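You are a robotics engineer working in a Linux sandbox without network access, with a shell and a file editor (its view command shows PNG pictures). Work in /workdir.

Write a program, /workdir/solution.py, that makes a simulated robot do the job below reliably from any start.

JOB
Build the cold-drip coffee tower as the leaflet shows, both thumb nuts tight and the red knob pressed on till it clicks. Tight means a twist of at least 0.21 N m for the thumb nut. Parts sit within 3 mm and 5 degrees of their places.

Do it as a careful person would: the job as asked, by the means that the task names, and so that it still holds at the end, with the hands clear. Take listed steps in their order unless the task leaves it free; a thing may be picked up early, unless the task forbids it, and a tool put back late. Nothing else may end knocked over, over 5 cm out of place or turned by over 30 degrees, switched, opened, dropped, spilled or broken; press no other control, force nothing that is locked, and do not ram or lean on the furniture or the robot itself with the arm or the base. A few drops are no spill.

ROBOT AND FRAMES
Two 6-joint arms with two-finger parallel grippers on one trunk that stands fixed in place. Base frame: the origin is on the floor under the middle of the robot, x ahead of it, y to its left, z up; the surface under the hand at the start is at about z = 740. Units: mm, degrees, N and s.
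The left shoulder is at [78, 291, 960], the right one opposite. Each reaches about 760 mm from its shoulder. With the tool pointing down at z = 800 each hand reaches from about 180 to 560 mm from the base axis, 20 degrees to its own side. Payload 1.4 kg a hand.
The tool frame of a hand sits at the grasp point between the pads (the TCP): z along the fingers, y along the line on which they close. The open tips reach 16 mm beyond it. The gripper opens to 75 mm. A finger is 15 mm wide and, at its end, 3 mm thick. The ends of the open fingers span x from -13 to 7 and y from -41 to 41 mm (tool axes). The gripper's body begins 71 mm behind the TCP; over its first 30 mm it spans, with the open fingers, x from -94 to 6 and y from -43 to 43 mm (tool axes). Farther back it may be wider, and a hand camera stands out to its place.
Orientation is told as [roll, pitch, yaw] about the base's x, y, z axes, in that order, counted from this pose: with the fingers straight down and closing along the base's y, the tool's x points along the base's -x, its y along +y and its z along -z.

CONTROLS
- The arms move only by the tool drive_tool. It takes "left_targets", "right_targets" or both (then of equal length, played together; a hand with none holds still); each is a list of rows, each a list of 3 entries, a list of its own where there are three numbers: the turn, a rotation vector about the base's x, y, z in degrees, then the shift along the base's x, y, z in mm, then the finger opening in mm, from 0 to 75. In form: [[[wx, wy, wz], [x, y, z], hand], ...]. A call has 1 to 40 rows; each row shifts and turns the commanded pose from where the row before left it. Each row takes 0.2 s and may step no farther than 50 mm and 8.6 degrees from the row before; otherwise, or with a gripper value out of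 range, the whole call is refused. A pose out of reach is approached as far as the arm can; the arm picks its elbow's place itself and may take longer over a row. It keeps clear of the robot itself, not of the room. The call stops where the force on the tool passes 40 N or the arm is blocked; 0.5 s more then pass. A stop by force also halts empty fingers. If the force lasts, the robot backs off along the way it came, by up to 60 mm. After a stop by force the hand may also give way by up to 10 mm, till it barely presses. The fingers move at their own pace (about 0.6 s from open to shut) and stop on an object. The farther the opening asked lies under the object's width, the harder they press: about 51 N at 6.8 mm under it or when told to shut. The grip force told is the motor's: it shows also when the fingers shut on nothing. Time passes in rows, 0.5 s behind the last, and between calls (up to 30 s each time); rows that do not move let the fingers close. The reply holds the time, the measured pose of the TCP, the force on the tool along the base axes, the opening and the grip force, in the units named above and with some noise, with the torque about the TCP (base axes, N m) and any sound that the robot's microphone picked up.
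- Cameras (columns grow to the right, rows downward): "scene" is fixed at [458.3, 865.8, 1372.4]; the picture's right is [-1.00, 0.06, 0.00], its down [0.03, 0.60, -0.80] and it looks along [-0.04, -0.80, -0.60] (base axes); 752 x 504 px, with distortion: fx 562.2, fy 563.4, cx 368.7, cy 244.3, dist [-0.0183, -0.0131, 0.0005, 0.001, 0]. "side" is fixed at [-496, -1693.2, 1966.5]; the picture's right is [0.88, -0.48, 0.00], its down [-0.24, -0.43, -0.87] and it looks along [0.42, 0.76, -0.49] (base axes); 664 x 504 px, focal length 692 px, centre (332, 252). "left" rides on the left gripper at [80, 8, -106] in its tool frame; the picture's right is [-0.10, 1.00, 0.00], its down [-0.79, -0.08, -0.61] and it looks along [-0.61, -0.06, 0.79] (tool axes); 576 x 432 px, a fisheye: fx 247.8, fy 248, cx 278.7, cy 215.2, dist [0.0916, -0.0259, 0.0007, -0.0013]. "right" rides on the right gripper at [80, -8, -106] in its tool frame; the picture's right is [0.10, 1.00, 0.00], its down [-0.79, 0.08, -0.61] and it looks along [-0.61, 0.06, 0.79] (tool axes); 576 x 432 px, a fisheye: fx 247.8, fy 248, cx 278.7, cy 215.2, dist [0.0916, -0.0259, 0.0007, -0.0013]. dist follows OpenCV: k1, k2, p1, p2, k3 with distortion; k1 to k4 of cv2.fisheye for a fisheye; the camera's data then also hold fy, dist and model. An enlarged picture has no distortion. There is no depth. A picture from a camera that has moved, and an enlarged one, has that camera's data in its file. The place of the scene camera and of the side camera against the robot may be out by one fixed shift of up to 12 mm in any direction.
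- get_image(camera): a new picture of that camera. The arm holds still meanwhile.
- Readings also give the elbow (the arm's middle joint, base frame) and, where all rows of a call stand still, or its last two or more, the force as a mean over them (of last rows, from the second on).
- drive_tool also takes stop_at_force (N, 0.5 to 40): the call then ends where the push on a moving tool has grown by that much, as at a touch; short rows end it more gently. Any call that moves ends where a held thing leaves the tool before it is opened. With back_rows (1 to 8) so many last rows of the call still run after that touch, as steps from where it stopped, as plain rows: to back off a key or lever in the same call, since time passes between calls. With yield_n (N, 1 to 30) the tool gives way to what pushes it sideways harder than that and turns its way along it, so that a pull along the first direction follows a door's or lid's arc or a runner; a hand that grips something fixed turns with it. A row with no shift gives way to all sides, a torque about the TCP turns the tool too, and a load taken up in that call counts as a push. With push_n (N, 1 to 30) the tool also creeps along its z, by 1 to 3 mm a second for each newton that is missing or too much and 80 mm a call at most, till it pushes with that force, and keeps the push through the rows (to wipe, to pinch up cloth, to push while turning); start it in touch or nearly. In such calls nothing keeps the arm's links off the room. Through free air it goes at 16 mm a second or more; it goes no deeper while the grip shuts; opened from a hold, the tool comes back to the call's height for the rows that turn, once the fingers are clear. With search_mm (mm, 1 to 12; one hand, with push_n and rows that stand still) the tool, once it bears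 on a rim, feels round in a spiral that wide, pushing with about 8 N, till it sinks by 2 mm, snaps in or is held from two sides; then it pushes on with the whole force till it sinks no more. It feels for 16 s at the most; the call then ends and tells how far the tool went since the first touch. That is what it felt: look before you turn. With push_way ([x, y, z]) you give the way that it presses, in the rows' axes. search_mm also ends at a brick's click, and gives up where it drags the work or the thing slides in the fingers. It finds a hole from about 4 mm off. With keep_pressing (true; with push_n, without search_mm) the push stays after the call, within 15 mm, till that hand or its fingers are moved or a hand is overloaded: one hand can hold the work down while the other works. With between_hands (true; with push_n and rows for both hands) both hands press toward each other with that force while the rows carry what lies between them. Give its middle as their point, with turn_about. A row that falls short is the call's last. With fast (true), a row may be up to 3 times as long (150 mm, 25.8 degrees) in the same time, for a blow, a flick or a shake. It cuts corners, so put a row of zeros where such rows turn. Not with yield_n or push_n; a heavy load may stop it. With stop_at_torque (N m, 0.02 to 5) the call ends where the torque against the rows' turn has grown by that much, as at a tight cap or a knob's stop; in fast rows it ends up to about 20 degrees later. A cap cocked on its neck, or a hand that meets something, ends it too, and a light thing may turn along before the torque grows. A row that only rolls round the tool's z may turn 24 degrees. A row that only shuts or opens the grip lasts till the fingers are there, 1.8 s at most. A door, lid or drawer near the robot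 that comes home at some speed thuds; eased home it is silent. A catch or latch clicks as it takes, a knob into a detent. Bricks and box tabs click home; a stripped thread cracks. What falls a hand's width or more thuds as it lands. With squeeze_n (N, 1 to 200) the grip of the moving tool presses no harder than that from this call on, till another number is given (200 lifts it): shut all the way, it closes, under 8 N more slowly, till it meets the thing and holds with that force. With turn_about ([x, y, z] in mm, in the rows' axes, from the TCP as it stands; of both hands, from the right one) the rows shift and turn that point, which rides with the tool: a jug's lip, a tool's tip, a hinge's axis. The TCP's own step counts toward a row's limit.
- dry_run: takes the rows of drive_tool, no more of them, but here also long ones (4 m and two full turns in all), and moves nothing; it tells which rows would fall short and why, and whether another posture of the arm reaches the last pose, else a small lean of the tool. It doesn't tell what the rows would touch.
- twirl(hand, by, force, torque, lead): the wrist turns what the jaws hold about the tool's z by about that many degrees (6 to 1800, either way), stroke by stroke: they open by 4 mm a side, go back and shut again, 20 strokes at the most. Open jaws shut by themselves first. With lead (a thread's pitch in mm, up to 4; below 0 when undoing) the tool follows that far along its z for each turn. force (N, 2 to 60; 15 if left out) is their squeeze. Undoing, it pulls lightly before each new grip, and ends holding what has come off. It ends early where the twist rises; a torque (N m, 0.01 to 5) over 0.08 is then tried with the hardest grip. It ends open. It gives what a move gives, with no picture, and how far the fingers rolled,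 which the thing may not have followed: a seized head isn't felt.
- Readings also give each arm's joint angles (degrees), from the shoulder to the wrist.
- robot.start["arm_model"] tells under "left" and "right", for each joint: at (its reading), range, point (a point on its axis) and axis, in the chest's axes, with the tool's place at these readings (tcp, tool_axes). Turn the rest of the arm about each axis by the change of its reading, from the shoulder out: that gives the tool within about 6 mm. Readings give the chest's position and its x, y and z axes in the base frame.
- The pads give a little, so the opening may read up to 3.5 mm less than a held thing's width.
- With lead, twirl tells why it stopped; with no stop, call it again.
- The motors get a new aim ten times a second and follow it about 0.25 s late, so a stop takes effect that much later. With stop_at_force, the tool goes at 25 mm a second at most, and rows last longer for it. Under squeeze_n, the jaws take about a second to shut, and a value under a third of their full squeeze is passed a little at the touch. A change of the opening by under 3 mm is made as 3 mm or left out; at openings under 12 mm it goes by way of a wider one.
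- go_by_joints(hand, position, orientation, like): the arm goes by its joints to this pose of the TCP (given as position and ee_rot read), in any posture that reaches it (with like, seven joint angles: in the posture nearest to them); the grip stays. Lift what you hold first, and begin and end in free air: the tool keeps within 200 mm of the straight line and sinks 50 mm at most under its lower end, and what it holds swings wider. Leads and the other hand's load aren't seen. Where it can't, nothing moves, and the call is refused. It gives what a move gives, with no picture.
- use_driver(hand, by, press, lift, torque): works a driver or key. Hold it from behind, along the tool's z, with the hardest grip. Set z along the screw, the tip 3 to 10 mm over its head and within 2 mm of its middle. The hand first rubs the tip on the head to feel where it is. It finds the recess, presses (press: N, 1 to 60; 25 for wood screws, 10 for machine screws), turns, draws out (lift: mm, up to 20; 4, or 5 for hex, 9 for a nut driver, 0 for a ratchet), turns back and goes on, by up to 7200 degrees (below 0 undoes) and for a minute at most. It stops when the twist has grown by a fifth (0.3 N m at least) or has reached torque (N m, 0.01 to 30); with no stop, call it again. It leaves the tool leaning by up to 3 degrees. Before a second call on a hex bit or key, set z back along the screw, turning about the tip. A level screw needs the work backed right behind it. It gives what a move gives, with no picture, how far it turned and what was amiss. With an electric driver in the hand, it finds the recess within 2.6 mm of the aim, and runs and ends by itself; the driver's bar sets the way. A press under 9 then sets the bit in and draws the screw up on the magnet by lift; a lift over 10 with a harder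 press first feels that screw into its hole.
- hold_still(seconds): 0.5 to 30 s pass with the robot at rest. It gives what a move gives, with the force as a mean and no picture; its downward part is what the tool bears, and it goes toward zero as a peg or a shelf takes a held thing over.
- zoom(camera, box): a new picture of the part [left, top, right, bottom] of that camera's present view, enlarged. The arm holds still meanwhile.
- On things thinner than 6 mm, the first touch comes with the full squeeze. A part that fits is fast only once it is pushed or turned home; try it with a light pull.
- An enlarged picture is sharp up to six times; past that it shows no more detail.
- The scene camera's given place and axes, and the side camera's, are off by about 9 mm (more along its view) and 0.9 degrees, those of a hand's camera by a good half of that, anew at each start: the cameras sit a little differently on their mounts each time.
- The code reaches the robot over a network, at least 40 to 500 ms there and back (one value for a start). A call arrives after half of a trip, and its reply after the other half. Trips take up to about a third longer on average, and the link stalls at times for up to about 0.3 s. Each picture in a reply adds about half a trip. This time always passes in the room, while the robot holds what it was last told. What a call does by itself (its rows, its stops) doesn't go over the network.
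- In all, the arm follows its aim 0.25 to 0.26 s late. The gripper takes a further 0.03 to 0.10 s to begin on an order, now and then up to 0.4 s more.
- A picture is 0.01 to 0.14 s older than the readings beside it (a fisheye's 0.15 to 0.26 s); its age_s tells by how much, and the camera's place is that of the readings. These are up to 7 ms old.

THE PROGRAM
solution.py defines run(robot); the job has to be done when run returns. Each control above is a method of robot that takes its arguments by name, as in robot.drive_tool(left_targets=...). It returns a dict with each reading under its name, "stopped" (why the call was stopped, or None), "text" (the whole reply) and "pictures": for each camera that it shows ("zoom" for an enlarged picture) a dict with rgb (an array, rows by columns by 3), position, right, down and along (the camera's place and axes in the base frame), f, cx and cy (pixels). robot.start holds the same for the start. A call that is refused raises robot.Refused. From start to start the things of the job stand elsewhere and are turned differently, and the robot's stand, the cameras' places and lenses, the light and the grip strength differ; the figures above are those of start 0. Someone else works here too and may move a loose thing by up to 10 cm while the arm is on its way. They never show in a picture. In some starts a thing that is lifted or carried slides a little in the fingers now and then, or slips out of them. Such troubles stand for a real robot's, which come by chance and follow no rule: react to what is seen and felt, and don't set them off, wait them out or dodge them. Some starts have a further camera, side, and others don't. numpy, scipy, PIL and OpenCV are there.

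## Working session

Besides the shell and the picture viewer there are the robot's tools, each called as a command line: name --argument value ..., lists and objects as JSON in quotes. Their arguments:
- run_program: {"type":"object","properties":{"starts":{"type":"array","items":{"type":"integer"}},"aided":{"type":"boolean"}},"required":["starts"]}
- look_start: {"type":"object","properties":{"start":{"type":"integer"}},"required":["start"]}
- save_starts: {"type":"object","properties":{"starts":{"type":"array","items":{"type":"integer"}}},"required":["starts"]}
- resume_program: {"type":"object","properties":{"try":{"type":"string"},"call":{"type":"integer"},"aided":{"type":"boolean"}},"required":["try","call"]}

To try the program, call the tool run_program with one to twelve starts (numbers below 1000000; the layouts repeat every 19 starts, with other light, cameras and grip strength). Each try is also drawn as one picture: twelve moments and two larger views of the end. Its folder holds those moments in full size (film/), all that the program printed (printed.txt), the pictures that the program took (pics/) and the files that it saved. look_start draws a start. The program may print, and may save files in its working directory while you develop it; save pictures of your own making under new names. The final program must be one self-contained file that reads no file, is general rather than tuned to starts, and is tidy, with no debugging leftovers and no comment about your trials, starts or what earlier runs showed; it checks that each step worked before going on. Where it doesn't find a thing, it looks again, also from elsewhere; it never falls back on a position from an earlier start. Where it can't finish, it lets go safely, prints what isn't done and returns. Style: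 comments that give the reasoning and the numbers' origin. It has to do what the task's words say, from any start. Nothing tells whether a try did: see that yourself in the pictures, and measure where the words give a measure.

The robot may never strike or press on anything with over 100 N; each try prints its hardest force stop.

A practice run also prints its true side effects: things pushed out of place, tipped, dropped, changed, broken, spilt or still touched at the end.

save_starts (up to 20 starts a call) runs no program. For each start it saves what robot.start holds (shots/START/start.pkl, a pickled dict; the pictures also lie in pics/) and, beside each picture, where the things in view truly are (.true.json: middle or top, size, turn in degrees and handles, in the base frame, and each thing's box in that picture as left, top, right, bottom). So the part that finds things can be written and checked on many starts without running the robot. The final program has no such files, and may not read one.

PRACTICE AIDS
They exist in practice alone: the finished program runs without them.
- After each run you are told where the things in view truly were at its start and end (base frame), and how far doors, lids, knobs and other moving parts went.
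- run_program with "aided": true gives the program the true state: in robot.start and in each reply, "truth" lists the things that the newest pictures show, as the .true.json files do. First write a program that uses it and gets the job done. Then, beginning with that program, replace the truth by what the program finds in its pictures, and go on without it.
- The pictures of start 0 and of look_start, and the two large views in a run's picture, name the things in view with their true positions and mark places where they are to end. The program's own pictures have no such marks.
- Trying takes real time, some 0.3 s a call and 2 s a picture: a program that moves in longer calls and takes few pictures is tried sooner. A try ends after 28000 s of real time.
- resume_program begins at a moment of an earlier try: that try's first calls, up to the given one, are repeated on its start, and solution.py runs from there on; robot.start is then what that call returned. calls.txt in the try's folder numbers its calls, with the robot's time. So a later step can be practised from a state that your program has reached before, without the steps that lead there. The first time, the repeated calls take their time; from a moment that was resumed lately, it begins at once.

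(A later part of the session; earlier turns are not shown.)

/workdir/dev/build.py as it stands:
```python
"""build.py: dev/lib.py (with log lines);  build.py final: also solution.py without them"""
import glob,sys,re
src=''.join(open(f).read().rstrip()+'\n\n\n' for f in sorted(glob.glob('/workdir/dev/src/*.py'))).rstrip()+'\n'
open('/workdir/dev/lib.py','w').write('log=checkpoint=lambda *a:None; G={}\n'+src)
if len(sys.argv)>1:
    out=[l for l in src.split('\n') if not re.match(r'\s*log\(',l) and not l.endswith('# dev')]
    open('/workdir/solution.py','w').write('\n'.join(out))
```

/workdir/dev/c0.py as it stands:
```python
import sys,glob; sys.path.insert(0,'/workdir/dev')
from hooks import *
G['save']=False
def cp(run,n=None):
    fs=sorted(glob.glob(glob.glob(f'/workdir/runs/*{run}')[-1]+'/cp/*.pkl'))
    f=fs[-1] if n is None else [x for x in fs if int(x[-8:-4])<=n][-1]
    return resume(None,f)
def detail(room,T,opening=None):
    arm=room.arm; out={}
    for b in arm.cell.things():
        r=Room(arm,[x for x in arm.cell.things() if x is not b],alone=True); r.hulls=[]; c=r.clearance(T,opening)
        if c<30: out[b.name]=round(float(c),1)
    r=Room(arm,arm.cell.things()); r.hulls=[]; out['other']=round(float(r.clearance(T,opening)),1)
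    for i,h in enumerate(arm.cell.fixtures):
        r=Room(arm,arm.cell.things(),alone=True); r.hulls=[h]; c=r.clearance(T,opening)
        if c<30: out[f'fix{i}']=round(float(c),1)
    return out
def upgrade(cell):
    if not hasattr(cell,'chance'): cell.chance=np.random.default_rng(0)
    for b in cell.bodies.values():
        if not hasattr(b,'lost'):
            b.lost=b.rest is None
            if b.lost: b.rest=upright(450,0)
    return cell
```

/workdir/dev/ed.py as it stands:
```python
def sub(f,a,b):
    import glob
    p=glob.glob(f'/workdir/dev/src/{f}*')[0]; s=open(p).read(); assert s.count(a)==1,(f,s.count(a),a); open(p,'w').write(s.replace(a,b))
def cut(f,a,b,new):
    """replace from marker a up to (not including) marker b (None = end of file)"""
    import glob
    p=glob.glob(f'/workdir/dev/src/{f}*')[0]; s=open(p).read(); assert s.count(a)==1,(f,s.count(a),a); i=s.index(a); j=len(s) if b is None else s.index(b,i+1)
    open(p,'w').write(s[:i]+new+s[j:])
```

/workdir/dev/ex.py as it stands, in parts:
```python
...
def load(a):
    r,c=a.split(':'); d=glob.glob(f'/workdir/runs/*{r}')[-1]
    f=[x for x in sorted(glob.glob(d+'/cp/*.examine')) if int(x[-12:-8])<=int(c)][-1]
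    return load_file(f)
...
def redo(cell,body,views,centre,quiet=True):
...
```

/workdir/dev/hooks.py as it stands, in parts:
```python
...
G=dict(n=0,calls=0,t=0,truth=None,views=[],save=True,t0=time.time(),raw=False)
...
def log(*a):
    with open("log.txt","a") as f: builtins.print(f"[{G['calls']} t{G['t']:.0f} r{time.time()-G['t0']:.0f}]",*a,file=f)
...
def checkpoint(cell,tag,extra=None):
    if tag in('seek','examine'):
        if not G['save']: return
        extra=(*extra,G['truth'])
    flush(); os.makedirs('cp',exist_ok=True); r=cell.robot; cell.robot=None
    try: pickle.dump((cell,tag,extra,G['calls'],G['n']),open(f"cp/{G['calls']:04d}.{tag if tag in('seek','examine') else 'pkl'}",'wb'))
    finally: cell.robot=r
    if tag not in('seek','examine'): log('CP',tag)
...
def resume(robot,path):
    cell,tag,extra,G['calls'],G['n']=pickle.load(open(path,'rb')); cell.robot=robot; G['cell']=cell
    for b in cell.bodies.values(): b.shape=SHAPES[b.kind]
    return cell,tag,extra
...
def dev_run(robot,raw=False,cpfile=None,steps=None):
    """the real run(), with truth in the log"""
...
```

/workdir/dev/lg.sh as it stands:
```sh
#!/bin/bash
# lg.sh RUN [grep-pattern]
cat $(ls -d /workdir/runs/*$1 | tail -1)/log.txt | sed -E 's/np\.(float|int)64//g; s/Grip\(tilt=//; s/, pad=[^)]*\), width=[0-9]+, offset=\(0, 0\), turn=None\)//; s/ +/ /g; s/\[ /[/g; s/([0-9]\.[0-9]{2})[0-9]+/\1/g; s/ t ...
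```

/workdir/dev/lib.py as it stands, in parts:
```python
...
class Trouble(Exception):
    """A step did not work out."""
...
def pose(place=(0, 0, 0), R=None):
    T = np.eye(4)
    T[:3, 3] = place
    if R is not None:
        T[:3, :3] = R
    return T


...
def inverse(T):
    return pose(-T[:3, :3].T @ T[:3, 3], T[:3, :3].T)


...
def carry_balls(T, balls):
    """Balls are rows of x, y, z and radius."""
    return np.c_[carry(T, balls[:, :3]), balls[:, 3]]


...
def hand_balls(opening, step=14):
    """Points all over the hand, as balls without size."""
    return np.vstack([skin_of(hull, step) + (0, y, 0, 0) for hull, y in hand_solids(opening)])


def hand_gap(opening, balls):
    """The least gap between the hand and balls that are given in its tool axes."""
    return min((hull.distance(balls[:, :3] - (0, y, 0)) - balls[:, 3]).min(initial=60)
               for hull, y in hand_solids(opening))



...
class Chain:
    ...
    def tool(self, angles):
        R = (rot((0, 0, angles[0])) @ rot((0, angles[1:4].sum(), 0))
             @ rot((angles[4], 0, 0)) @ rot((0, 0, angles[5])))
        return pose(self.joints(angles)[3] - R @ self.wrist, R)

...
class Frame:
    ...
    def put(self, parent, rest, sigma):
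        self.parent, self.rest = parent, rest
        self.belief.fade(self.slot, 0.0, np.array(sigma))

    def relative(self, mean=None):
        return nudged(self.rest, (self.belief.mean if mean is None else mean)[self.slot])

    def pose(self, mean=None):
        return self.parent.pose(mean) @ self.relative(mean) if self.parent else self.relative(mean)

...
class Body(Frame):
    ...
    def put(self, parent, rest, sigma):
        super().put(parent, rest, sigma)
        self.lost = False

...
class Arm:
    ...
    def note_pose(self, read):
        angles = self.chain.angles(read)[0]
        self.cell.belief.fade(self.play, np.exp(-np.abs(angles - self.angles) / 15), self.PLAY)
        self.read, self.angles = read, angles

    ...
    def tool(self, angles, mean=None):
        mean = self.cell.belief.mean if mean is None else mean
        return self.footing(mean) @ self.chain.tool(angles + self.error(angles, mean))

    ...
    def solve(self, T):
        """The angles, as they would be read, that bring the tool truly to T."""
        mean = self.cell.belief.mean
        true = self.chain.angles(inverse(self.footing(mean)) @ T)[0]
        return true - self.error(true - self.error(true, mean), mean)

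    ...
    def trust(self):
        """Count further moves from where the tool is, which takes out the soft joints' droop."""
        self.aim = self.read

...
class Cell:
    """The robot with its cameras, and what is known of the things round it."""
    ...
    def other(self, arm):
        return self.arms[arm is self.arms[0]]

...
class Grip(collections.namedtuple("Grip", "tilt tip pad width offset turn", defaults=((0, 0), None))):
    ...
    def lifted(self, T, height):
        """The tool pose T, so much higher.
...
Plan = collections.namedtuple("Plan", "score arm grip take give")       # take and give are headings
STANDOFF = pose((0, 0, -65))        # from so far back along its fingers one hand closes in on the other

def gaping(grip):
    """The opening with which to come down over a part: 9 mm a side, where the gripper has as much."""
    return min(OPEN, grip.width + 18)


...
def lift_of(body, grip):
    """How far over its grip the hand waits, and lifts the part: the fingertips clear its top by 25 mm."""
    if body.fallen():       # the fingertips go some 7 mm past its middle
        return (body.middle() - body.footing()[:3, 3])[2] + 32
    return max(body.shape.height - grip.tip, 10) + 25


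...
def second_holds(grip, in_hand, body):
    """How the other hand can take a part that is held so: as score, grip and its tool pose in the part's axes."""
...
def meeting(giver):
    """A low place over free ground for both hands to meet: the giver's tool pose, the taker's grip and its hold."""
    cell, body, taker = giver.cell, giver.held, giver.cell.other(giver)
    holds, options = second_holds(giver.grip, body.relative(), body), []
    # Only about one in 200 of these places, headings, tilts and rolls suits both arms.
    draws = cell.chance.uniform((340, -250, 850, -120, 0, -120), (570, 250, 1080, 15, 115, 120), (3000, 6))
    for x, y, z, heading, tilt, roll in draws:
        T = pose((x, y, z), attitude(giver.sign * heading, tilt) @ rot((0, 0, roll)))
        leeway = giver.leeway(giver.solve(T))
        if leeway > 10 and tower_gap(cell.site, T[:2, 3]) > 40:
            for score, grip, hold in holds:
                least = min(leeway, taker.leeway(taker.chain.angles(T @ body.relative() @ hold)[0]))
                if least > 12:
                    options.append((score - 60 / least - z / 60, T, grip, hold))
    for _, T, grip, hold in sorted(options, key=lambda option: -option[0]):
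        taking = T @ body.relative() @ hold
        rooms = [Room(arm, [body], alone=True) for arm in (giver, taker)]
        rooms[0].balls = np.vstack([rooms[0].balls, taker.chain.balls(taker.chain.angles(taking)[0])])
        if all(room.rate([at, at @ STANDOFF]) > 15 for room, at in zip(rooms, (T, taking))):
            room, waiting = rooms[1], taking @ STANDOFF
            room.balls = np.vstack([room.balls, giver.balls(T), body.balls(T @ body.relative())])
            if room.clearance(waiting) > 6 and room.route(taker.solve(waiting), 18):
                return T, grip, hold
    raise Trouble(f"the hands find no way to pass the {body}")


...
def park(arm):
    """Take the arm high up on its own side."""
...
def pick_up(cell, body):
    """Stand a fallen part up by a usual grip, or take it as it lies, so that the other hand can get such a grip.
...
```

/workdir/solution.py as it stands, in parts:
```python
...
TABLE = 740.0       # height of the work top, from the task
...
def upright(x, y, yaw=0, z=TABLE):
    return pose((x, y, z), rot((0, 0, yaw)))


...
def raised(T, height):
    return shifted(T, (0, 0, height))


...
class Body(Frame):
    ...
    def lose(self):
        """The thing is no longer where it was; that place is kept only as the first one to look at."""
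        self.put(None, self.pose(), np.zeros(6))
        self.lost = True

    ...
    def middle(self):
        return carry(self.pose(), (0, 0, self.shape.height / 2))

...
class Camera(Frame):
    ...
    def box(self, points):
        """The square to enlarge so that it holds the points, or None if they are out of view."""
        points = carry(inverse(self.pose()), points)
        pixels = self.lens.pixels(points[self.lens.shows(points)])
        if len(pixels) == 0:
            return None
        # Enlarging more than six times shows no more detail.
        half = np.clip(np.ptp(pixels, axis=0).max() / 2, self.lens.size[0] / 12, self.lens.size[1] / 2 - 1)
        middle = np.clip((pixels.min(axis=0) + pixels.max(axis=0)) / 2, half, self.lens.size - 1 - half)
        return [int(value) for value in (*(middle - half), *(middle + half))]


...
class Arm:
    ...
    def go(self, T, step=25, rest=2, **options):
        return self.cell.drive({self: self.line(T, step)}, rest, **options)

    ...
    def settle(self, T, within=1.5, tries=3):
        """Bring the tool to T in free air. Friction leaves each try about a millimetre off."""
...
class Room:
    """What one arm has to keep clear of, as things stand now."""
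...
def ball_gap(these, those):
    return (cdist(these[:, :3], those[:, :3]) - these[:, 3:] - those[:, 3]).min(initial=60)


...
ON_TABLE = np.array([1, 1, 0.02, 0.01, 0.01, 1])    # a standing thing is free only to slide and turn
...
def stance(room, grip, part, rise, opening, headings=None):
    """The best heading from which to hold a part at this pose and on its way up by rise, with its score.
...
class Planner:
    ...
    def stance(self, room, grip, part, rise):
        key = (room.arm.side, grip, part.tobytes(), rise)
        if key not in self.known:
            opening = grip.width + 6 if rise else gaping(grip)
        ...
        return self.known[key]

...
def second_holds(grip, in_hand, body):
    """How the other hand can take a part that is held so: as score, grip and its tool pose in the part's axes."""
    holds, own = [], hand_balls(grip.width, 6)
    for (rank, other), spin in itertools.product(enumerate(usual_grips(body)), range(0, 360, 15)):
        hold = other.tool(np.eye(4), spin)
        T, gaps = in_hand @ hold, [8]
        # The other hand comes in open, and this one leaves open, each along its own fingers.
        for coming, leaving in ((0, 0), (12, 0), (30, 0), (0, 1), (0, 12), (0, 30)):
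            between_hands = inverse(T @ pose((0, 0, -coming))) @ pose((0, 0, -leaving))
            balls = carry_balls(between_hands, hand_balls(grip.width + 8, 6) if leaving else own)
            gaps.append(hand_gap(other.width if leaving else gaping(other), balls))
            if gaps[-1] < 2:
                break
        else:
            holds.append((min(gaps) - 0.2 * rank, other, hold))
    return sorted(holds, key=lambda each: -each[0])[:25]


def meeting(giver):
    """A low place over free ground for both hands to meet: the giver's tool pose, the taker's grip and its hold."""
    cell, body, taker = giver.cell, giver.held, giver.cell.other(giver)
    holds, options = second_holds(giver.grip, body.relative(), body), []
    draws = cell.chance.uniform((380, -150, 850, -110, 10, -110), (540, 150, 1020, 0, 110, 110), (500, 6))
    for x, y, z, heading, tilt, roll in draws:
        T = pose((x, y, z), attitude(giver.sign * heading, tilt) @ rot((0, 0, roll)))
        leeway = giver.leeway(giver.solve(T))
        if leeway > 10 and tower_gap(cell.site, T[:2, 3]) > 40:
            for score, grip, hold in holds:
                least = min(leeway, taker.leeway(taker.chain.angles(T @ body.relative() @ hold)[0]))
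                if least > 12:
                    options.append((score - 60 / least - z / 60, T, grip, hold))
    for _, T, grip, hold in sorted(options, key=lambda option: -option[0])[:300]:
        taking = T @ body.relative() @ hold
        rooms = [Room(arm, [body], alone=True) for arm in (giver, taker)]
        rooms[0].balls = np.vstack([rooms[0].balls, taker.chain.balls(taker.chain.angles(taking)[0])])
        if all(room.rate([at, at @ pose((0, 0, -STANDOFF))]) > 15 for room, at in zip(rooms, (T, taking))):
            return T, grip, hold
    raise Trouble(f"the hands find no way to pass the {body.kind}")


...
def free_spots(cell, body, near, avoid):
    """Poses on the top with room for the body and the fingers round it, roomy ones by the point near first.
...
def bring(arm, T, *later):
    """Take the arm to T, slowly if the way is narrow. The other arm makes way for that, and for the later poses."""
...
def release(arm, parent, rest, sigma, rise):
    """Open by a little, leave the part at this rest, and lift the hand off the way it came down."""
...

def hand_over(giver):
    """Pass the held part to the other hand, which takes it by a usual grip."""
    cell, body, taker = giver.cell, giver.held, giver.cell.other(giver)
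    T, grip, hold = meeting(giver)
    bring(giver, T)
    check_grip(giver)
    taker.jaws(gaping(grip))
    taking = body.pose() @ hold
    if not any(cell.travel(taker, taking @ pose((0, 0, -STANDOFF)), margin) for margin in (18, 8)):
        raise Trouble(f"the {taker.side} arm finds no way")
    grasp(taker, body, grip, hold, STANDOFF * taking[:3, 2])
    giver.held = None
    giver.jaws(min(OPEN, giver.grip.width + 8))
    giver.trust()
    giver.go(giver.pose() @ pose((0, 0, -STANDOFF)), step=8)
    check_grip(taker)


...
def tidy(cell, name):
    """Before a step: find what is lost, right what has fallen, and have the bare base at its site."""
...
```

```bash
cd /workdir/dev; cat > mt2.py <<'EOF'
"""mt2.py RUN:call ... : plan pick-up offline, then try meetings with several standoffs"""
from ex import *
import time
G['verbose']=0
class Did(Exception): pass
def fake_take(arm,body,grip,heading,footing=None):
    if footing is None: raise Trouble('usual')
    T=grip.tool(footing,heading); hold=inverse(body.pose())@T
    T=grip.lifted(T,lift_of(body,grip))
    arm.note_pose(arm.chain.tool(arm.solve(T))); arm.trust(); arm.held,arm.grip,arm.opening=body,grip,0
    body.put(arm,inverse(hold),np.full(6,.3)); raise Did(arm)
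lib.take=fake_take; lib.log=lambda *a:None
def fake_travel(self,arm,T,margin=18):
    arm.note_pose(arm.chain.tool(arm.solve(T))); arm.trust(); return True
lib.Cell.travel=fake_travel
for a in sys.argv[1:]:
    cell,body,views,centre,truth=load(a); ok=redo(cell,body,views,centre)
    try: pick_up(cell,body); continue
    except Trouble as e: print(a,e); continue
    except Did as e: giver=e.args[0]
    taker=cell.other(giver); park(taker); out=[]
    holds=second_holds(giver.grip,body.relative(),body)
    for d in (65,90,110):
        lib.STANDOFF=pose((0,0,-d)); t=time.time()
        try:
            T,grip,hold=meeting(giver); taking=T@body.relative()@hold
            sc=[h[0] for h in holds if np.allclose(h[2],hold)][0]
            gaps=[round(hand_gap(gaping(grip),carry_balls(inverse(taking@pose((0,0,-k)))@T,hand_balls(giver.grip.width,6)))) for k in (0,30,48,65,d)]
            out.append((d,round(sc,1),round(T[2,3]),gaps,round(time.time()-t)))
        except Trouble: out.append((d,None))
    print(a,body.name,len(holds),round(holds[0][0],1),out,flush=True)
EOF
(timeout 570 python3 mt2.py 048_start206:72 048_start206:163 048_start206:280 048_start207:241 048_start208:140 048_start209:150 048_start210:118 048_start76:78 048_start76:215 > /tmp/a.txt 2>&1 &) ; timeout 570 python3 mt2.py 048_start78:142 048_start77:64 048_start77:123 048_start79:85 048_start79:145 048_start79:209 047_start68:62 047_start74:163 047_start72:61 047_start204:183; sleep 20; cat /tmp/a.txt
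```

```text
048_start78:142 cup 25 8.0 [(65, 7.2, 873, [15, 17, 32, 39, 39], 2), (90, 7.4, 919, [9, 14, 27, 42, 53], 19), (110, 7.4, 903, [10, 21, 22, 29, 47], 2)]
048_start77:64 knob 25 8.0 [(65, 6.7, 991, [7, 20, 38, 55, 55], 2), (90, 6.7, 995, [7, 20, 38, 55, 60], 2), (110, 5.3, 1048, [6, 23, 41, 58, 60], 2)]
048_start77:123 long 1 25 8.0 [(65, 8.0, 1029, [34, 36, 39, 39, 39], 2), (90, 8.0, 1027, [38, 42, 47, 47, 55], 2), (110, 8.0, 946, [38, 42, 47, 47, 60], 2)]
048_start79:85 short 1 25 8.0 [(65, 8.0, 894, [14, 29, 38, 46, 46], 2), (90, 8.0, 879, [14, 29, 38, 46, 58], 2), (110, 8.0, 887, [16, 30, 39, 47, 60], 2)]
048_start79:145 cup 25 8.0 [(65, 7.4, 890, [16, 17, 21, 27, 27], 6), (90, 8.0, 882, [10, 12, 15, 22, 36], 20), (110, 7.0, 869, [7, 13, 14, 16, 37], 12)]
048_start79:209 usual
047_start68:62 reservoir 25 8.0 [(65, 7.2, 878, [9, 19, 30, 37, 37], 9), (90, 7.2, 876, [9, 19, 30, 37, 48], 12), (110, 7.3, 912, [8, 16, 18, 20, 43], 5)]
047_start74:163 reservoir 25 8.0 [(65, 7.8, 887, [16, 16, 19, 34, 34], 2), (90, 8.0, 935, [17, 18, 24, 38, 60], 2), (110, 7.4, 972, [14, 24, 33, 48, 60], 2)]
047_start72:61 nut 2 25 7.8 [(65, 7.2, 933, [12, 16, 31, 48, 48], 2), (90, 7.4, 928, [9, 17, 32, 49, 60], 2), (110, 7.4, 971, [10, 16, 33, 50, 60], 2)]
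047_start204:183 disc 25 8.0 [(65, 8.0, 904, [11, 18, 28, 45, 45], 3), (90, 7.8, 924, [11, 17, 26, 40, 60], 3), (110, 7.8, 924, [11, 17, 26, 40, 60], 3)]
048_start206:72 knob 12 4.0 [(65, 4.0, 874, [4, 13, 24, 38, 38], 1), (90, 4.0, 854, [4, 13, 24, 38, 55], 2), (110, 3.1, 883, [3, 15, 28, 41, 60], 1)]
048_start206:163 collar 25 8.0 [(65, 7.8, 1013, [22, 22, 28, 42, 42], 2), (90, 8.0, 902, [12, 17, 32, 49, 60], 2), (110, 8.0, 923, [20, 25, 30, 47, 60], 2)]
048_start206:280 usual
048_start207:241 nut 1 1 1.7 [(65, None), (90, None), (110, None)]
048_start208:140 usual
048_start209:150 knob 12 4.0 [(65, 4.0, 973, [4, 13, 24, 38, 38], 2), (90, 4.0, 1035, [4, 13, 24, 38, 55], 1), (110, 4.0, 872, [4, 13, 24, 38, 60], 1)]
048_start210:118 carafe 25 8.0 [(65, 8.0, 904, [33, 43, 49, 55, 55], 3), (90, 8.0, 901, [23, 42, 51, 58, 60], 3), (110, 8.0, 886, [23, 42, 51, 58, 60], 2)]
048_start76:78 cup 2 4.0 [(65, 3.1, 861, [4, 11, 11, 13, 13], 1), (90, 3.1, 910, [4, 11, 11, 13, 26], 1), (110, 3.1, 869, [4, 11, 11, 13, 36], 1)]
048_start76:215 short 2 25 7.8 [(65, 7.3, 913, [7, 17, 29, 43, 43], 6), (90, 7.8, 974, [8, 19, 34, 47, 60], 2), (110, 4.3, 925, [6, 33, 51, 60, 60], 2)]
```

```bash
cd /workdir/dev; cat sol_steps.py; sed -n 116,150p hooks.py; grep -n "class Body" -A95 src/40_vision.py src/30_chain.py src/20_shapes.py src/10_geometry.py | cut -d- -f3- | head -120
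```

```text
import sys; sys.path.insert(0,'/workdir/dev')
from hooks import *
def run(robot):
    robot=Wrap(robot); G['verbose']=0
    cell=Cell(robot); G['cell']=cell
    survey(cell); G['verbose']=1; G['raw']=True
    log('bounds',cell.bounds,'missing',[n for n,b in cell.bodies.items() if b.rest is None])
    dev_steps(cell,['base']+list(STEPS)[:11],tries=2); flush()
def dev_run(robot,raw=False,cpfile=None,steps=None):
    """the real run(), with truth in the log"""
    robot=Wrap(robot); G['verbose']=0; G['raw']=raw
    _log=log
    def lg(*a):
        if a and a[0] in('DONE','SLIP','TROUBLE','found'):
            k=str(a[1]).split()[0]; a=a+('truth',tinfo(k),'base',tinfo('base'))
            G['verbose']=1
        _log(*a)
        if a and a[0]=='DONE' and G.get('truth') and G.get('cell'):
            c=G['cell']; off=[]
            for b in c.things():
                t=[x for x in G['truth'] if NAMES.get(x['name'])==b.kind]
                if t and b.kind!='nut':
                    d=min(np.linalg.norm(b.middle()-x['centre']) for x in t)
                    if d>25: off.append((b.name,round(d)))
            tl=[(x['name'],x['tilt']) for x in G['truth'] if x['tilt']>3]
            if off or tl: _log('STALE',off,tl)
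    lib.log=lg
    try:
        if cpfile:
            cell,tag,_=resume(robot,cpfile); G['verbose']=1; names=list(STEPS)
            for n in (steps or names[names.index(tag):]): carry_out(cell,n); lg('DONE',n)
        else: lib.run(robot)
    finally:
        flush(); import resource; u=resource.getrusage(0); _log('USAGE cpu',round(u.ru_utime+u.ru_stime),'MB',u.ru_maxrss//1024)

_survey=lib.survey
def survey(cell):
    """dev: at most three surveys at once, for the memory's sake"""
    import fcntl,gc,ctypes,select
    while True:
        for i in range(3):
            f=open(f'/tmp/survey{i}.lock','w')
            try: fcntl.flock(f,fcntl.LOCK_EX|fcntl.LOCK_NB); break
src/30_chain.py:125:class Body(Frame):
    """A thing that rests on the table (no parent), in a hand or on the tower."""

    def __init__(self, belief, name):
        super().__init__(belief)
        self.name, self.kind = name, name.split()[0]
        self.shape, self.rest, self.lost = SHAPES[self.kind], upright(450, 0), True

    def __str__(self):
        return self.kind + " spacer" * (self.kind in ("long", "short"))

    def put(self, parent, rest, sigma):
        super().put(parent, rest, sigma)
        self.lost = False

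    def lose(self):
        """The thing is no longer where it was; that place is kept only as the first one to look at."""
        self.put(None, self.pose(), np.zeros(6))
        self.lost = True

    def root(self):
        """What the thing ultimately rides on: a thing that rests on the table (itself, maybe), or an arm."""
        return self.parent.root() if isinstance(self.parent, Body) else self.parent or self

    def fallen(self):
        return self.parent is None and not self.shape.slab and lean_of(self.pose()) > 45

    def posture(self):
        """Of the leans at which the thing can rest on level ground, the one nearest to its own."""
        lean = lean_of(self.pose())
        return min(self.shape.leans[1:], key=lambda each: abs(each - lean)) if self.fallen() else 0

    def footing(self):
        """The ground on which the thing would have this posture; it slopes if the thing leans on another.

        Its x runs along a lying thing.
        """
        T = self.pose()
        if not self.fallen():
            return T
        R = rot((0, 0, np.degrees(np.arctan2(T[1, 2], T[0, 2])))) @ rot((0, lean_of(T) - self.posture(), 0))
        return pose(T[:3, 3] - R @ self.shape.resting(self.posture())[:3, 3], R)

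    def balls(self, T=None):
        return carry_balls(self.pose() if T is None else T, self.shape.balls)

    def middle(self):
        return carry(self.pose(), (0, 0, self.shape.height / 2))

    def distance(self, points):
        """How far points of the table (x, y) lie outside its footprint."""
        if self.shape.slab:
            return slab_distance(self.shape.slab, self.pose(), points)
        length = self.shape.height * np.sin(np.radians(lean_of(self.pose())))
        return slab_distance((length, 0), self.footing(), points) - self.shape.radius

    def doubt(self, shift, turn, rise=0.0, tip=0.0):
        """The thing may have slid or turned on what it rests on; or it may rest higher, or tipped."""
        spread = np.kron(np.eye(2), self.pose()[:3, :3].T) * (shift, shift, rise, tip, tip, turn)
        self.belief.cov[np.ix_(self.slot, self.slot)] += spread @ spread.T

    def doubt_grip(self, shift, turn):
        """The thing may have slid in the plane of the pads that hold it, or swung between them."""
        hand = inverse(self.relative())
        along, across, deep = hand[:3, :3].T
        swing = np.r_[np.cross(carry(hand, self.parent.grip.pad), np.radians(across)), across]
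        for twist in (np.r_[shift * along, 0, 0, 0], np.r_[shift * deep, 0, 0, 0], turn * swing):
            self.belief.cov[np.ix_(self.slot, self.slot)] += np.outer(twist, twist)

    def bounds(self, margin):
        """Points round the thing, for a camera to frame."""
        heights = (-margin, self.shape.height + margin)
        if self.shape.slab:
            x, y = np.divide(self.shape.slab[:2], 2) + margin
            return carry(self.pose(), rectangle(-x, x, -y, y, *heights))
        return carry(self.pose(), np.vstack([ring(self.shape.radius + margin, z) for z in heights]))
```

```bash
cd /workdir/dev; cat > /tmp/e.py <<'EOF'
from ed import *
sub('70_plan','STANDOFF = pose((0, 0, -65))        # from','STANDOFF = pose((0, 0, -105))       # from')
sub('70_plan','((0, 0), (12, 0), (30, 0), (0, 1), (0, 12), (0, 30))','((0, 0), (12, 0), (30, 0), (60, 0), (0, 1), (0, 12), (0, 30))')
sub('70_plan','''    """A low place over free ground for both hands to meet: the giver's tool pose, the taker's grip and its hold."""
''','''    """A low place over free ground for both hands to meet, or None.

    It is told by the giver's tool pose, the taker's grip and its hold.
    """
''')
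sub('70_plan','''    raise Trouble(f"the hands find no way to pass the {body}")
''','''    return None
''')
sub('75_hands','''def hand_over(giver):
''','''def lay_down(arm):
    """Put a fallen part down as it was taken, but on a free spot, where there is room for a better hold."""
    body, grip = arm.held, arm.grip._replace(turn=None)
    room = Room(arm, [body], alone=True)
    for spot in free_spots(arm.cell, body, (420, arm.sign * 120), ()):
        heading = stance(room, grip, spot, 60, gaping(grip))[1]
        if heading is not None:
            T = grip.tool(spot, heading)
            balls = body.balls(T @ body.relative())
            if ball_gap(balls, room.balls) > 15:
                T = raised(T, max(TABLE - min(balls[:, 2] - balls[:, 3]), 0))       # it may have slid in the fingers
                bring(arm, raised(T, 60), T)
                arm.settle(raised(T, 60), within=3)
                arm.trust()
                arm.go(raised(T, 2), step=10, stop_at_force=6)
                release(arm, None, body.pose(), ON_TABLE, 60)
                return body.lose()


def hand_over(giver):
''')
sub('75_hands','''    T, grip, hold = meeting(giver)
''','''    if (found := meeting(giver)) is None:
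        lay_down(giver)
        raise Trouble(f"the hands find no way to pass the {body}")
    T, grip, hold = found
''')
EOF
PYTHONPATH=. python3 /tmp/e.py && python3 build.py; cat > /tmp/t.py <<'EOF'
from c0 import *
G['verbose']=0
cell,tag,_=cp('048_start78',157)
giver=[a for a in cell.arms if a.held][0]; taker=cell.other(giver); body=giver.held
holds=second_holds(giver.grip,body.relative(),body)
print(len(holds),[(round(h[0],1),h[1].tilt) for h in holds])
for k in range(3):
    m=meeting(giver); print(m and m[0][:3,3])
EOF
PYTHONPATH=.:$PYTHONPATH timeout 500 python3 /tmp/t.py; cat > sol_res.py <<'EOF'
"""practice only: go on from a checkpoint with tidy()"""
import sys,os,glob; sys.path.insert(0,'/workdir/dev')
from hooks import *
CP=sys.argv and 'CPFILE'
def run(robot):
    def job(robot):
        cell,name,_=resume(robot,CP); G['verbose']=1
        for b in cell.bodies.values():
            if b.lost and b.name!=name: b.put(None,upright(900,900),ON_TABLE)
        for i in range(4):
            checkpoint(cell,name)
            try:
                tidy(cell,name); lib.log('DONE',name,cell.bodies[name].middle()); break
            except Trouble as e: lib.log('TROUBLE',name,e)
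    lib.run=job
    dev_run(robot,raw=False)
EOF
ls ../runs/048_start207/cp | tail -3; sed "s#CPFILE#/workdir/runs/048_start207/cp/0250.pkl#" sol_res.py > ../solution.py
```

```text
12 [(7.3, 20), (6.7, 35), (5.9, 20), (5.5, 5), (5.3, 35), (4.2, 45), (3.6, 5), (3.1, 35), (2.5, 45), (1.7, 35), (1.7, 20), (1.4, 5)]
[ 529.74 -186.15  954.96]
[ 536.17 -156.46  870.39]
[ 480.   -165.64  886.35]
0237.seek
0241.examine
0250.pkl
```

resume_program --try "048_start207" --call 250 --aided true

```text
start 207: the program ran to its end; ended at 876 s after 53 calls; force stops 0; side effects: none; picture: runs/049_start207/film.png
truly, at the start (base frame, mm): dripper base middle [437.0, -130.0, 852.0], turned -90.0 degrees; long spacer middle [544.0, 189.0, 800.0], turned -72.0 degrees; short spacer middle [574.0, 94.0, 785.0], turned -72.0 degrees; walnut shelf middle [424.0, 92.0, 746.0], turned -93.0 degrees; long spacer middle [559.0, 141.0, 800.0], turned -72.0 degrees; short spacer middle [590.0, 46.0, 785.0], turned -72.0 degrees; walnut shelf middle [295.0, 130.0, 746.0], turned 112.0 degrees; coffee carafe middle [535.0, -364.0, 777.0], turned -19.0 degrees; filter cup middle [543.0, -183.0, 773.0], turned -26.0 degrees; mesh filter middle [629.0, -76.0, 754.0], turned 5.0 degrees; shower disc middle [453.0, -419.0, 748.0], turned -98.0 degrees; seat collar middle [435.0, -531.0, 748.0], turned 101.0 degrees; water reservoir middle [336.0, -253.0, 779.0], turned 1.0 degrees; valve rod middle [605.0, -1.0, 799.0], turned -72.0 degrees; reservoir lid middle [332.0, -377.0, 748.0], turned 24.0 degrees; thumb nut middle [288.0, -98.0, 747.0], turned 127.0 degrees
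truly, at the end (base frame, mm): dripper base middle [437.0, -130.0, 852.0], turned -90.0 degrees; long spacer middle [544.0, 189.0, 800.0], turned -72.0 degrees; short spacer middle [574.0, 94.0, 785.0], turned -72.0 degrees; walnut shelf middle [424.0, 92.0, 746.0], turned -93.0 degrees; long spacer middle [559.0, 141.0, 800.0], turned -72.0 degrees; short spacer middle [590.0, 46.0, 785.0], turned -72.0 degrees; walnut shelf middle [292.0, 129.0, 746.0], turned 113.0 degrees; coffee carafe middle [431.0, 350.0, 768.0], turned 103.0 degrees; filter cup middle [543.0, -183.0, 773.0], turned -26.0 degrees; mesh filter middle [629.0, -76.0, 754.0], turned 5.0 degrees; shower disc middle [506.0, 108.0, 748.0], turned 33.0 degrees; seat collar middle [458.0, -387.0, 748.0], turned 43.0 degrees; water reservoir middle [336.0, -253.0, 779.0], turned 1.0 degrees; valve rod middle [605.0, -1.0, 799.0], turned -72.0 degrees; reservoir lid middle [332.0, -377.0, 748.0], turned 24.0 degrees; thumb nut middle [316.0, -126.0, 747.0], turned 44.0 degrees
```

```bash
cd /workdir; cp dev/sol_v1.py solution.py; W=170 dev/lg.sh 049_start207 . | grep -v -E "examine|take miss" | head -50; W=170 dev/lg.sh 048_start207 "sighting carafe|examine carafe" | head -70
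```

```text
[250 r350] CP nut 1
[251 r351] v 110 L nut 1 ok q0.98 s0.0 n135 d[-0. -0. 0.] [-0. -0.1 -0. ]
[256 r362] TROUBLE nut 1 the hands find no way to pass the nut truth [([444.0, 233.0, 754.0], 75.0, 90)] base [([437.0, -130.0, 852.0], -90.0, 0)]
[256 r362] CP nut 1
[258 r365] sighting nut 1 [450.38 234.62 754. ] 90 0.28
[262 r372] v 112 L nut 1 ok q0.92 s1.0 n195 d[-1.2 -1.6 0.5] [-3.4 -0.3 -0.1]
[262 r372] v 113 L nut 1 ok q0.96 s0.8 n176 d[-0.2 -1.6 0.6] [-0.3 0.1 -0.6]
[262 r372] found nut 1 [443.59 237. 754.9 ] 90 truth [([444.0, 233.0, 754.0], 75.0, 90)] base [([437.0, -130.0, 852.0], -90.0, 0)]
[262 r373] option 0 0 left 5 -15.06 11.5 3.0
[262 r374] option 0 0.25 left 5 -15.06 10.9 2.0
[262 r376] option 0 -0.25 left 5 -15.06 8.8 4.0
[262 r376] pick up nut 1 0 (5, tip=7.0, pad=(1.5, 0, 12), width=28, offset=(0, 0), turn=0), -15.06)
[265 r381] v 114 L nut 1 ok q0.97 s0.5 n192 d[-0.1 -0.8 0.9] [-0.1 -0.2 0.2]
[268 r384] v 115 L nut 1 ok q1.00 s0.6 n175 d[0.1 0.7 0.3] [0. -0.1 0. ]
[273 r388] closed 27.0 [-0.21 0.29 -0.42 -0.07 -0.68 -0.17]
[275 r391] v 116 L nut 1 ok q1.00 s0.3 n119 d[-0.5 0. -0.5] [-0. -0.1 -0. ]
[275 r392] meeting [395.96 213.44 901.37] [-5.78 17.66 89.89 65.56 7. -56.83] 20, tip=4.5 [57.01 47.2 97.68 -44.04 -11.42 -98.62]
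[277 r397] v 117 L nut 1 ok q1.00 s0.0 n119 d[0. -0. -0.] [-0. -0. -0.]
[282 r409] v 118 R nut 1 ok q0.94 s1.0 n89 d[3.7 2.1 -1.1] [0.2 -0.1 0.2]
[285 r414] v 119 R nut 1 ok q0.97 s1.0 n80 d[2.2 0.4 -0.4] [0. 0. -0.]
[291 r420] closed 27.0 [-0.44 -0.64 -0.13 -0.26 -0.06 -0.23]
[294 r424] v 120 R nut 1 ok q0.96 s0.7 n125 d[-0. -1.4 0.3] [0.3 -0.2 0. ]
[296 r431] v 121 R nut 1 ok q1.00 s0.5 n120 d[0. -0.6 -0.4] [-0.5 -0.1 0. ]
[300 r435] STOPPED drive_tool stopped in row 4 (right hand): the force on the tool changed by as much as was asked; the commanded pose now lies on the row's line, as far 
[300 r435] set down at [317.97 -121.62 740.89] 1.10
[303 r437] v 122 R nut 1 ok q0.90 s0.8 n175 d[-0.1 2. 0.6] [-0. -0. 0.]
[303 r437] DONE nut 1 [316.73 -123.07 747. ] truth [([316.0, -126.0, 747.0], 44.0, 0)] base [([437.0, -130.0, 852.0], -90.0, 0)]
[303 r437] STALE [('carafe', 723)] [('coffee carafe', 90)]
[303 r437] USAGE cpu 9 MB 162
[101 r247] sighting carafe [267.99 189.49 826.04] 180 0.14
[105 r290] examine carafe [257.63 191.45 771.84] 45 [(0.52, 469, 1.0, 1.8), (0.14, 523, 1.0, 7.0)]
[105 r291] examine carafe [255.13 161.45 771.84] 45 [(0.5, 436, 1.0, 4.7), (0.2, 461, 1.0, 7.3)]
[105 r291] examine carafe [315.83 199.74 824.17] 135 [(0.35, 466, 1.0, 1.2), (0.19, 473, 1.0, 2.0)]
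[105 r292] examine carafe [279.51 160.02 766.04] 30 [(0.28, 455, 0.9, 2.2), (0.21, 473, 0.9, 1.7)]
[105 r292] examine carafe [237.22 225.04 824.17] 135 [(0.29, 655, 1.0, 1.7), (0.22, 624, 1.0, 4.0)]
[105 r292] examine carafe [263.86 234.12 824.17] 135 [(0.23, 631, 1.0, 3.4), (0.2, 672, 1.0, 1.2)]
[105 r293] examine carafe [286.36 186.62 824.17] 135 [(0.23, 523, 1.0, 2.0), (0.27, 554, 1.0, 1.2)]
[105 r293] examine carafe [268.98 189.76 754. ] 30 [(0.23, 606, 1.0, 3.8), (0.26, 618, 1.0, 2.9)]
[105 r293] examine carafe [266.81 229.2 818.09] 150 [(0.26, 570, 0.9, 4.0), (0.24, 605, 0.9, 3.3)]
[105 r293] examine carafe [276.86 179.79 771.84] 45 [(0.23, 653, 1.0, 3.4), (0.25, 653, 1.0, 1.1)]
[133 r469] sighting carafe [434.38 -61.26 784.63] 72 0.19
[137 r493] examine carafe [393.2 -113.26 786.1 ] 90 [(0.6, 441, 1.0, 0.8), (0.24, 379, 1.0, 1.0)]
[137 r493] examine carafe [447.25 -89.52 784.63] 72 [(0.28, 441, 0.9, 3.6), (0.2, 512, 1.0, 2.8)]
[137 r493] examine carafe [420.95 -105.32 780.93] 55 [(0.52, 442, 1.0, 3.0), (0.17, 539, 1.0, 3.1)]
[137 r493] examine carafe [390.02 -86.01 780.93] 55 [(0.26, 294, 0.9, 1.6), (0.27, 346, 1.0, 4.5)]
[137 r494] examine carafe [423.2 -134.26 786.1 ] 90 [(0.41, 392, 1.0, 2.4), (0.16, 330, 0.9, 4.0)]
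[137 r494] examine carafe [437.89 -65.13 784.63] 72 [(0.19, 490, 1.0, 5.9), (0.2, 448, 1.0, 3.4)]
[137 r494] examine carafe [411.37 -88.76 758. ] 0 [(0.2, 506, 1.0, 5.9), (0.16, 539, 1.0, 2.6)]
[137 r494] examine carafe [452.33 -90.96 785.04] 75 [(0.29, 429, 0.9, 4.5), (0.18, 504, 1.0, 3.4)]
[137 r494] examine carafe [362.66 -89.76 819.24] 120 [(0.41, 384, 1.0, 3.5), (0.28, 420, 1.0, 2.9)]
[137 r494] examine carafe [426.07 -89.43 782.24] 60 [(0.31, 499, 1.0, 7.0), (0.15, 541, 1.0, 3.4)]
[137 r494] examine carafe [410.18 -68.64 759.8 ] 45 [(0.28, 485, 1.0, 3.7), (0.37, 426, 0.9, 4.2)]
[137 r494] examine carafe [381.37 -98.19 804.19] 105 [(0.28, 321, 0.9, 5.4), (0.28, 392, 1.0, 5.1)]
[137 r494] examine carafe [447.32 -76.87 780.93] 55 [(0.23, 430, 0.9, 3.4), (0.18, 244, 1.0, 4.4)]
[137 r494] examine carafe [460.68 -91.62 784.63] 72 [(0.29, 417, 0.9, 3.5), (0.28, 477, 1.0, 2.1)]
[137 r495] examine carafe [451.9 -78.21 786.1 ] 90 [(0.25, 440, 1.0, 3.3), (0.18, 461, 1.0, 6.5)]
[137 r495] examine carafe [402.37 -61.76 758. ] 0 [(0.13, 550, 1.0, 3.5), (0.22, 528, 1.0, 3.0)]
[137 r495] examine carafe [381.38 -78.11 786.1 ] 90 [(0.16, 349, 1.0, 4.2), (0.27, 304, 0.9, 4.5)]
[137 r495] examine carafe [390.23 -112.12 780.93] 55 [(0.18, 495, 1.0, 5.1), (0.18, 379, 1.0, 1.6)]
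[137 r495] examine carafe [391.18 -132.27 784.63] 72 [(0.3, 464, 1.0, 4.9), (0.16, 400, 1.0, 1.6)]
[137 r495] examine carafe [423.37 -40.76 814. ] 180 [(0.19, 391, 0.8, 6.7), (0.26, 294, 0.7, 2.7)]
[137 r495] examine carafe [396.07 -107.15 819.24] 120 [(0.31, 323, 0.9, 5.8), (0.25, 339, 1.0, 1.7)]
[137 r495] examine carafe [447.52 -79.58 782.24] 60 [(0.24, 454, 1.0, 3.3), (0.21, 467, 1.0, 2.1)]
[137 r495] examine carafe [390.33 -40.03 754. ] 30 [(0.28, 448, 1.0, 6.0), (0.24, 394, 0.9, 1.9)]
[137 r495] examine carafe [372.44 -90.8 772. ] 30 [(0.51, 507, 1.0, 4.2), (0.25, 523, 1.0, 2.8)]
[137 r495] examine carafe [366.44 -42.26 777.79] 45 [(0.27, 496, 1.0, 5.1), (0.35, 446, 1.0, 1.0)]
[137 r495] examine carafe [393.6 -16.76 786.1 ] 90 [(0.32, 292, 1.0, 4.8), (0.21, 457, 1.0, 4.3)]
[137 r495] examine carafe [423.6 -37.76 786.1 ] 90 [(0.46, 313, 1.0, 5.2), (0.2, 434, 1.0, 3.2)]
[137 r495] examine carafe [356.54 -93. 786.1 ] 90 [(0.25, 367, 1.0, 5.6), (0.16, 393, 1.0, 4.7)]
[137 r495] examine carafe [458.3 -19.85 786.1 ] 90 [(0.16, 425, 1.0, 3.5), (0.22, 371, 0.9, 3.5)]
[137 r495] sighting carafe [447.36 -116.27 780.93] 55 0.19
[141 r519] examine carafe [435.01 -116.12 780.93] 55 [(0.17, 467, 1.0, 3.9), (0.16, 486, 1.0, 3.4)]
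[141 r520] examine carafe [405.44 -141.48 784.63] 72 [(0.32, 369, 0.9, 2.3), (0.16, 320, 0.9, 5.8)]
[141 r520] examine carafe [394.32 -144.64 786.1 ] 90 [(0.25, 402, 1.0, 0.2), (0.22, 314, 1.0, 1.3)]
[141 r520] examine carafe [439.55 -122.02 832. ] 180 [(0.34, 414, 0.8, 3.5), (0.32, 376, 0.8, 3.9)]
[141 r520] examine carafe [408.49 -99.93 762.94] 55 [(0.27, 571, 1.0, 2.9), (0.24, 483, 1.0, 1.8)]
[141 r520] examine carafe [389.25 -162.95 786.1 ] 90 [(0.23, 394, 0.9, 2.0), (0.22, 497, 1.0, 3.6)]
[141 r520] examine carafe [437.67 -134.26 784.63] 72 [(0.24, 588, 1.0, 7.7), (0.17, 494, 1.0, 4.9)]
[141 r520] examine carafe [438.05 -123.52 758. ] 0 [(0.19, 521, 1.0, 1.2), (0.22, 491, 0.9, 1.5)]
[141 r520] examine carafe [402.05 -143.02 832. ] 180 [(0.21, 564, 0.9, 3.7), (0.19, 498, 1.0, 6.0)]
[141 r520] examine carafe [406.55 -123.52 758. ] 0 [(0.18, 605, 1.0, 1.2), (0.17, 556, 1.0, 4.7)]
[141 r520] examine carafe [427.08 -126.12 777.79] 45 [(0.45, 517, 1.0, 1.1), (0.11, 499, 1.0, 4.5)]
[141 r520] examine carafe [379.4 -155.67 830.12] 135 [(0.24, 754, 1.0, 2.3), (0.22, 534, 1.0, 3.2)]
[141 r521] examine carafe [411.99 -132.85 836.72] 165 [(0.25, 601, 1.0, 4.1), (0.26, 522, 1.0, 4.2)]
[141 r521] examine carafe [445.2 -120.83 782.24] 60 [(0.23, 272, 1.0, 3.1), (0.25, 479, 1.0, 3.6)]
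[141 r521] examine carafe [388.75 -148.4 819.24] 120 [(0.31, 142, 1.0, 1.0), (0.29, 375, 1.0, 2.9)]
[141 r521] examine carafe [408.05 -120.4 762.94] 55 [(0.12, 500, 1.0, 4.7), (0.31, 552, 1.0, 3.5)]
[141 r521] examine carafe [420.81 -138.41 786.1 ] 90 [(0.1, 356, 1.0, 6.1), (0.32, 301, 0.9, 0.4)]
[141 r521] examine carafe [439.55 -126.52 832. ] 180 [(0.32, 429, 0.8, 3.1), (0.21, 385, 0.8, 4.0)]
[141 r521] examine carafe [424.35 -130.3 780.93] 55 [(0.17, 522, 1.0, 2.0), (0.34, 525, 1.0, 3.2)]
[141 r521] examine carafe [401.04 -63.02 786.1 ] 90 [(0.22, 501, 1.0, 3.9), (0.39, 396, 1.0, 1.8)]
[141 r521] examine carafe [404.65 -103.67 784.63] 72 [(0.12, 361, 1.0, 4.6), (0.29, 361, 1.0, 1.0)]
[141 r521] examine carafe [428.53 -108.03 784.63] 72 [(0.14, 523, 1.0, 3.9), (0.3, 568, 1.0, 5.5)]
[141 r521] examine carafe [400.55 -104.02 832. ] 180 [(0.19, 556, 1.0, 5.6), (0.21, 557, 1.0, 1.0)]
[141 r521] examine carafe [394.55 -99.52 758. ] 0 [(0.12, 586, 1.0, 2.2), (0.19, 615, 1.0, 2.1)]
[141 r522] examine carafe [438.05 -122.02 758. ] 0 [(0.17, 513, 0.9, 3.3), (0.23, 488, 0.9, 2.1)]
[141 r522] examine carafe [424.77 -122.26 777.79] 45 [(0.24, 545, 1.0, 3.0), (0.41, 509, 1.0, 2.6)]
[141 r522] examine carafe [471.56 -134.78 804.19] 105 [(0.2, 462, 1.0, 5.6), (0.31, 455, 1.0, 1.1)]
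[141 r522] examine carafe [359.87 -81.5 801.25] 120 [(0.25, 393, 1.0, 5.6), (0.52, 367, 0.9, 2.1)]
```

```bash
cd /workdir; ls runs/048_start207/cp | tr '\n' ' '; cat dev/sk.py | head -40
```

```text
0054.pkl 0056.seek 0061.examine 0073.pkl 0076.seek 0080.examine 0096.pkl 0099.seek 0101.seek 0105.examine 0107.seek 0109.seek 0111.seek 0113.seek 0116.seek 0118.seek 0119.seek 0121.seek 0122.seek 0124.seek 0126.seek 0128.seek 0130.seek 0132.seek 0133.seek 0137.examine 0141.examine 0145.examine 0149.examine 0153.examine 0158.examine 0158.pkl 0159.seek 0161.seek 0165.examine 0169.examine 0173.examine 0177.examine 0178.seek 0180.seek 0182.seek 0184.seek 0185.seek 0187.seek 0190.seek 0193.seek 0196.seek 0198.seek 0200.seek 0202.seek 0203.seek 0205.seek 0207.seek 0211.examine 0215.examine 0219.examine 0234.pkl 0237.seek 0241.examine 0250.pkl """sk.py RUN first last x y : wide sightings near a true place"""
from c0 import *
G['verbose']=0; ims=[]
args=[a.split(':') for a in sys.argv[1:]]
for r,a,b,x,y in args:
    d=glob.glob(f'/workdir/runs/*{r}')[-1]; P=np.array([float(x),float(y)])
    for f in sorted(glob.glob(d+'/cp/*.seek')):
        n=int(f[-9:-5])
        if not int(a)<=n<=int(b): continue
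        cell,tag,(body,view,centre,*_)=resume(None,f)
        if view is None or np.abs(centre[:2]-P).max()>135: continue
        cell.recall(view.reads); blank_known(cell,view)
        S=sightings(cell,body,view,centre,130,3)
        print(r,n,body.name,centre.round(),[(round(float(s),2),round(lean_of(T)),round(np.linalg.norm(carry(T,(0,0,body.shape.height/2))[:2]-P))) for s,T in S[:5]])
        im=(255*(view.rgb/255.)**.7).astype(np.uint8)[...,::-1].copy()
        p=view.lens.pixels(carry(inverse(view.camera.pose()),np.r_[P,765])); cv2.circle(im,p.astype(int),70,(0,255,0),1)
        im=cv2.resize(im[::-1,::-1],(400,400),interpolation=cv2.INTER_AREA); cv2.putText(im,f'{r[-3:]}:{n}',(3,14),0,.5,(0,255,255),1); ims.append(im)
C=4; ims+=[np.zeros_like(ims[0])]*(-len(ims)%C)
cv2.imwrite('/workdir/pics/m.png',np.vstack([np.hstack(ims[i:i+C]) for i in range(0,len(ims),C)]))
```

```bash
cd /workdir/dev; python3 sk.py 048_start207:99:207:431:350; grep -n "LYING_CARAFE" -B25 -A12 src/45_search.py | head -120
```

```text
048_start207 113 carafe [480. 300. 777.] [(0.12, 72, 186), (0.11, 0, 183), (0.11, 0, 143), (0.1, 72, 157), (0.1, 180, 182)]
048_start207 182 carafe [480. 300. 777.] [(0.11, 0, 183), (0.11, 0, 154), (0.1, 180, 116), (0.1, 180, 68), (0.1, 90, 92)]
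1-# ---------------------------------------------------------------------------
2-# Finding things: pictures are laid flat on level planes, where a standing
3-# part shows as circles of known size and height round a known colour.
4-# ---------------------------------------------------------------------------
5-
6-# Per kind: circles (radius, height); rings on which its colour is sampled; that colour as log
7-# brightness, red over green and green over blue, each against the wooden top; and its spread.
8-SIGNS = {
9-    "base": ([(32.5, 20), (29.6, 20)], [(24, 18), (42, 18)], (0.2, -0.16, -0.2), (0.3, 0.08, 0.1)),
10-    "shelf": ([(19.7, 12)], [(24, 12)], (-0.43, 0.05, -0.08), (0.25, 0.08, 0.1)),
11-    "long": ([(9, 110)], [(2, 42), (2, 78)], (-0.88, -0.14, -0.24), (0.3, 0.1, 0.12)),
12-    "short": ([(9, 80)], [(2, 28), (2, 64)], (-0.62, 0.17, 0.8), (0.35, 0.12, 0.3)),
13-    "carafe": ([(28.1, 39), (28.1, 57.5), (27, 74)], [(28, 50)], (-0.08, -0.04, -0.03), (0.25, 0.07, 0.08)),
14-    "cup": ([(28.4, 54), (28.4, 64)], [(28, 58)], (-0.2, 0.18, -0.11), (0.3, 0.17, 0.08)),
15-    "reservoir": ([(28.4, 64), (28.4, 76)], [(28, 70)], (-0.15, -0.23, -0.36), (0.3, 0.13, 0.18)),
16-    "mesh": ([(24, 3), (20, 3), (6.3, 28)], [(15, 3)], (-0.2, -0.18, -0.24), (0.25, 0.08, 0.1)),
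17-    "disc": ([(27.5, 16), (3.5, 16)], [(23, 16), (7, 16)], (0.03, -0.14, -0.19), (0.3, 0.08, 0.1)),
18-    "collar": ([(27.5, 16), (15.5, 16)], [(22, 16)], (0.28, -0.15, -0.18), (0.3, 0.08, 0.1)),
19-    "lid": ([(27.5, 16), (5.3, 16)], [(22, 16), (12, 16)], (-0.57, -0.19, -0.23), (0.25, 0.08, 0.1)),
20-    "nut": ([(14, 12), (4.5, 12)], [(10, 12)], (-0.25, 0.05, 0.5), (0.35, 0.08, 0.2)),
21-    "knob": ([(12, 12)], [(7, 12)], (-0.35, 0.55, -0.25), (0.3, 0.25, 0.12)),
22-    "valve": ([], [(1, 40), (1, 80)], (-0.15, -0.17, -0.22), (0.35, 0.1, 0.12)),
23-}
24:LYING_CARAFE = ([], [(10, 20)], (0.4, -0.18, -0.2), (0.35, 0.08, 0.1))
25-WHITE = ((0.25, -0.16, -0.2), (0.3, 0.08, 0.1))
26-
27-
28-def tint(colour):
29-    return np.stack([colour.mean(axis=-1), colour[..., 0] - colour[..., 1], colour[..., 1] - colour[..., 2]], axis=-1)
30-
31-
32-def wood_tint(view):
33-    """The tint of the top, which is the one large warm area; or None if it hardly shows."""
34-    tints = tint(view.image()[::6, ::6]).reshape(-1, 3)
35-    wood = tints[np.abs(tints[:, 1] + tints[:, 2] - 0.55) < 0.27]
36-    return np.median(wood, axis=0) if len(wood) > 50 else None
```

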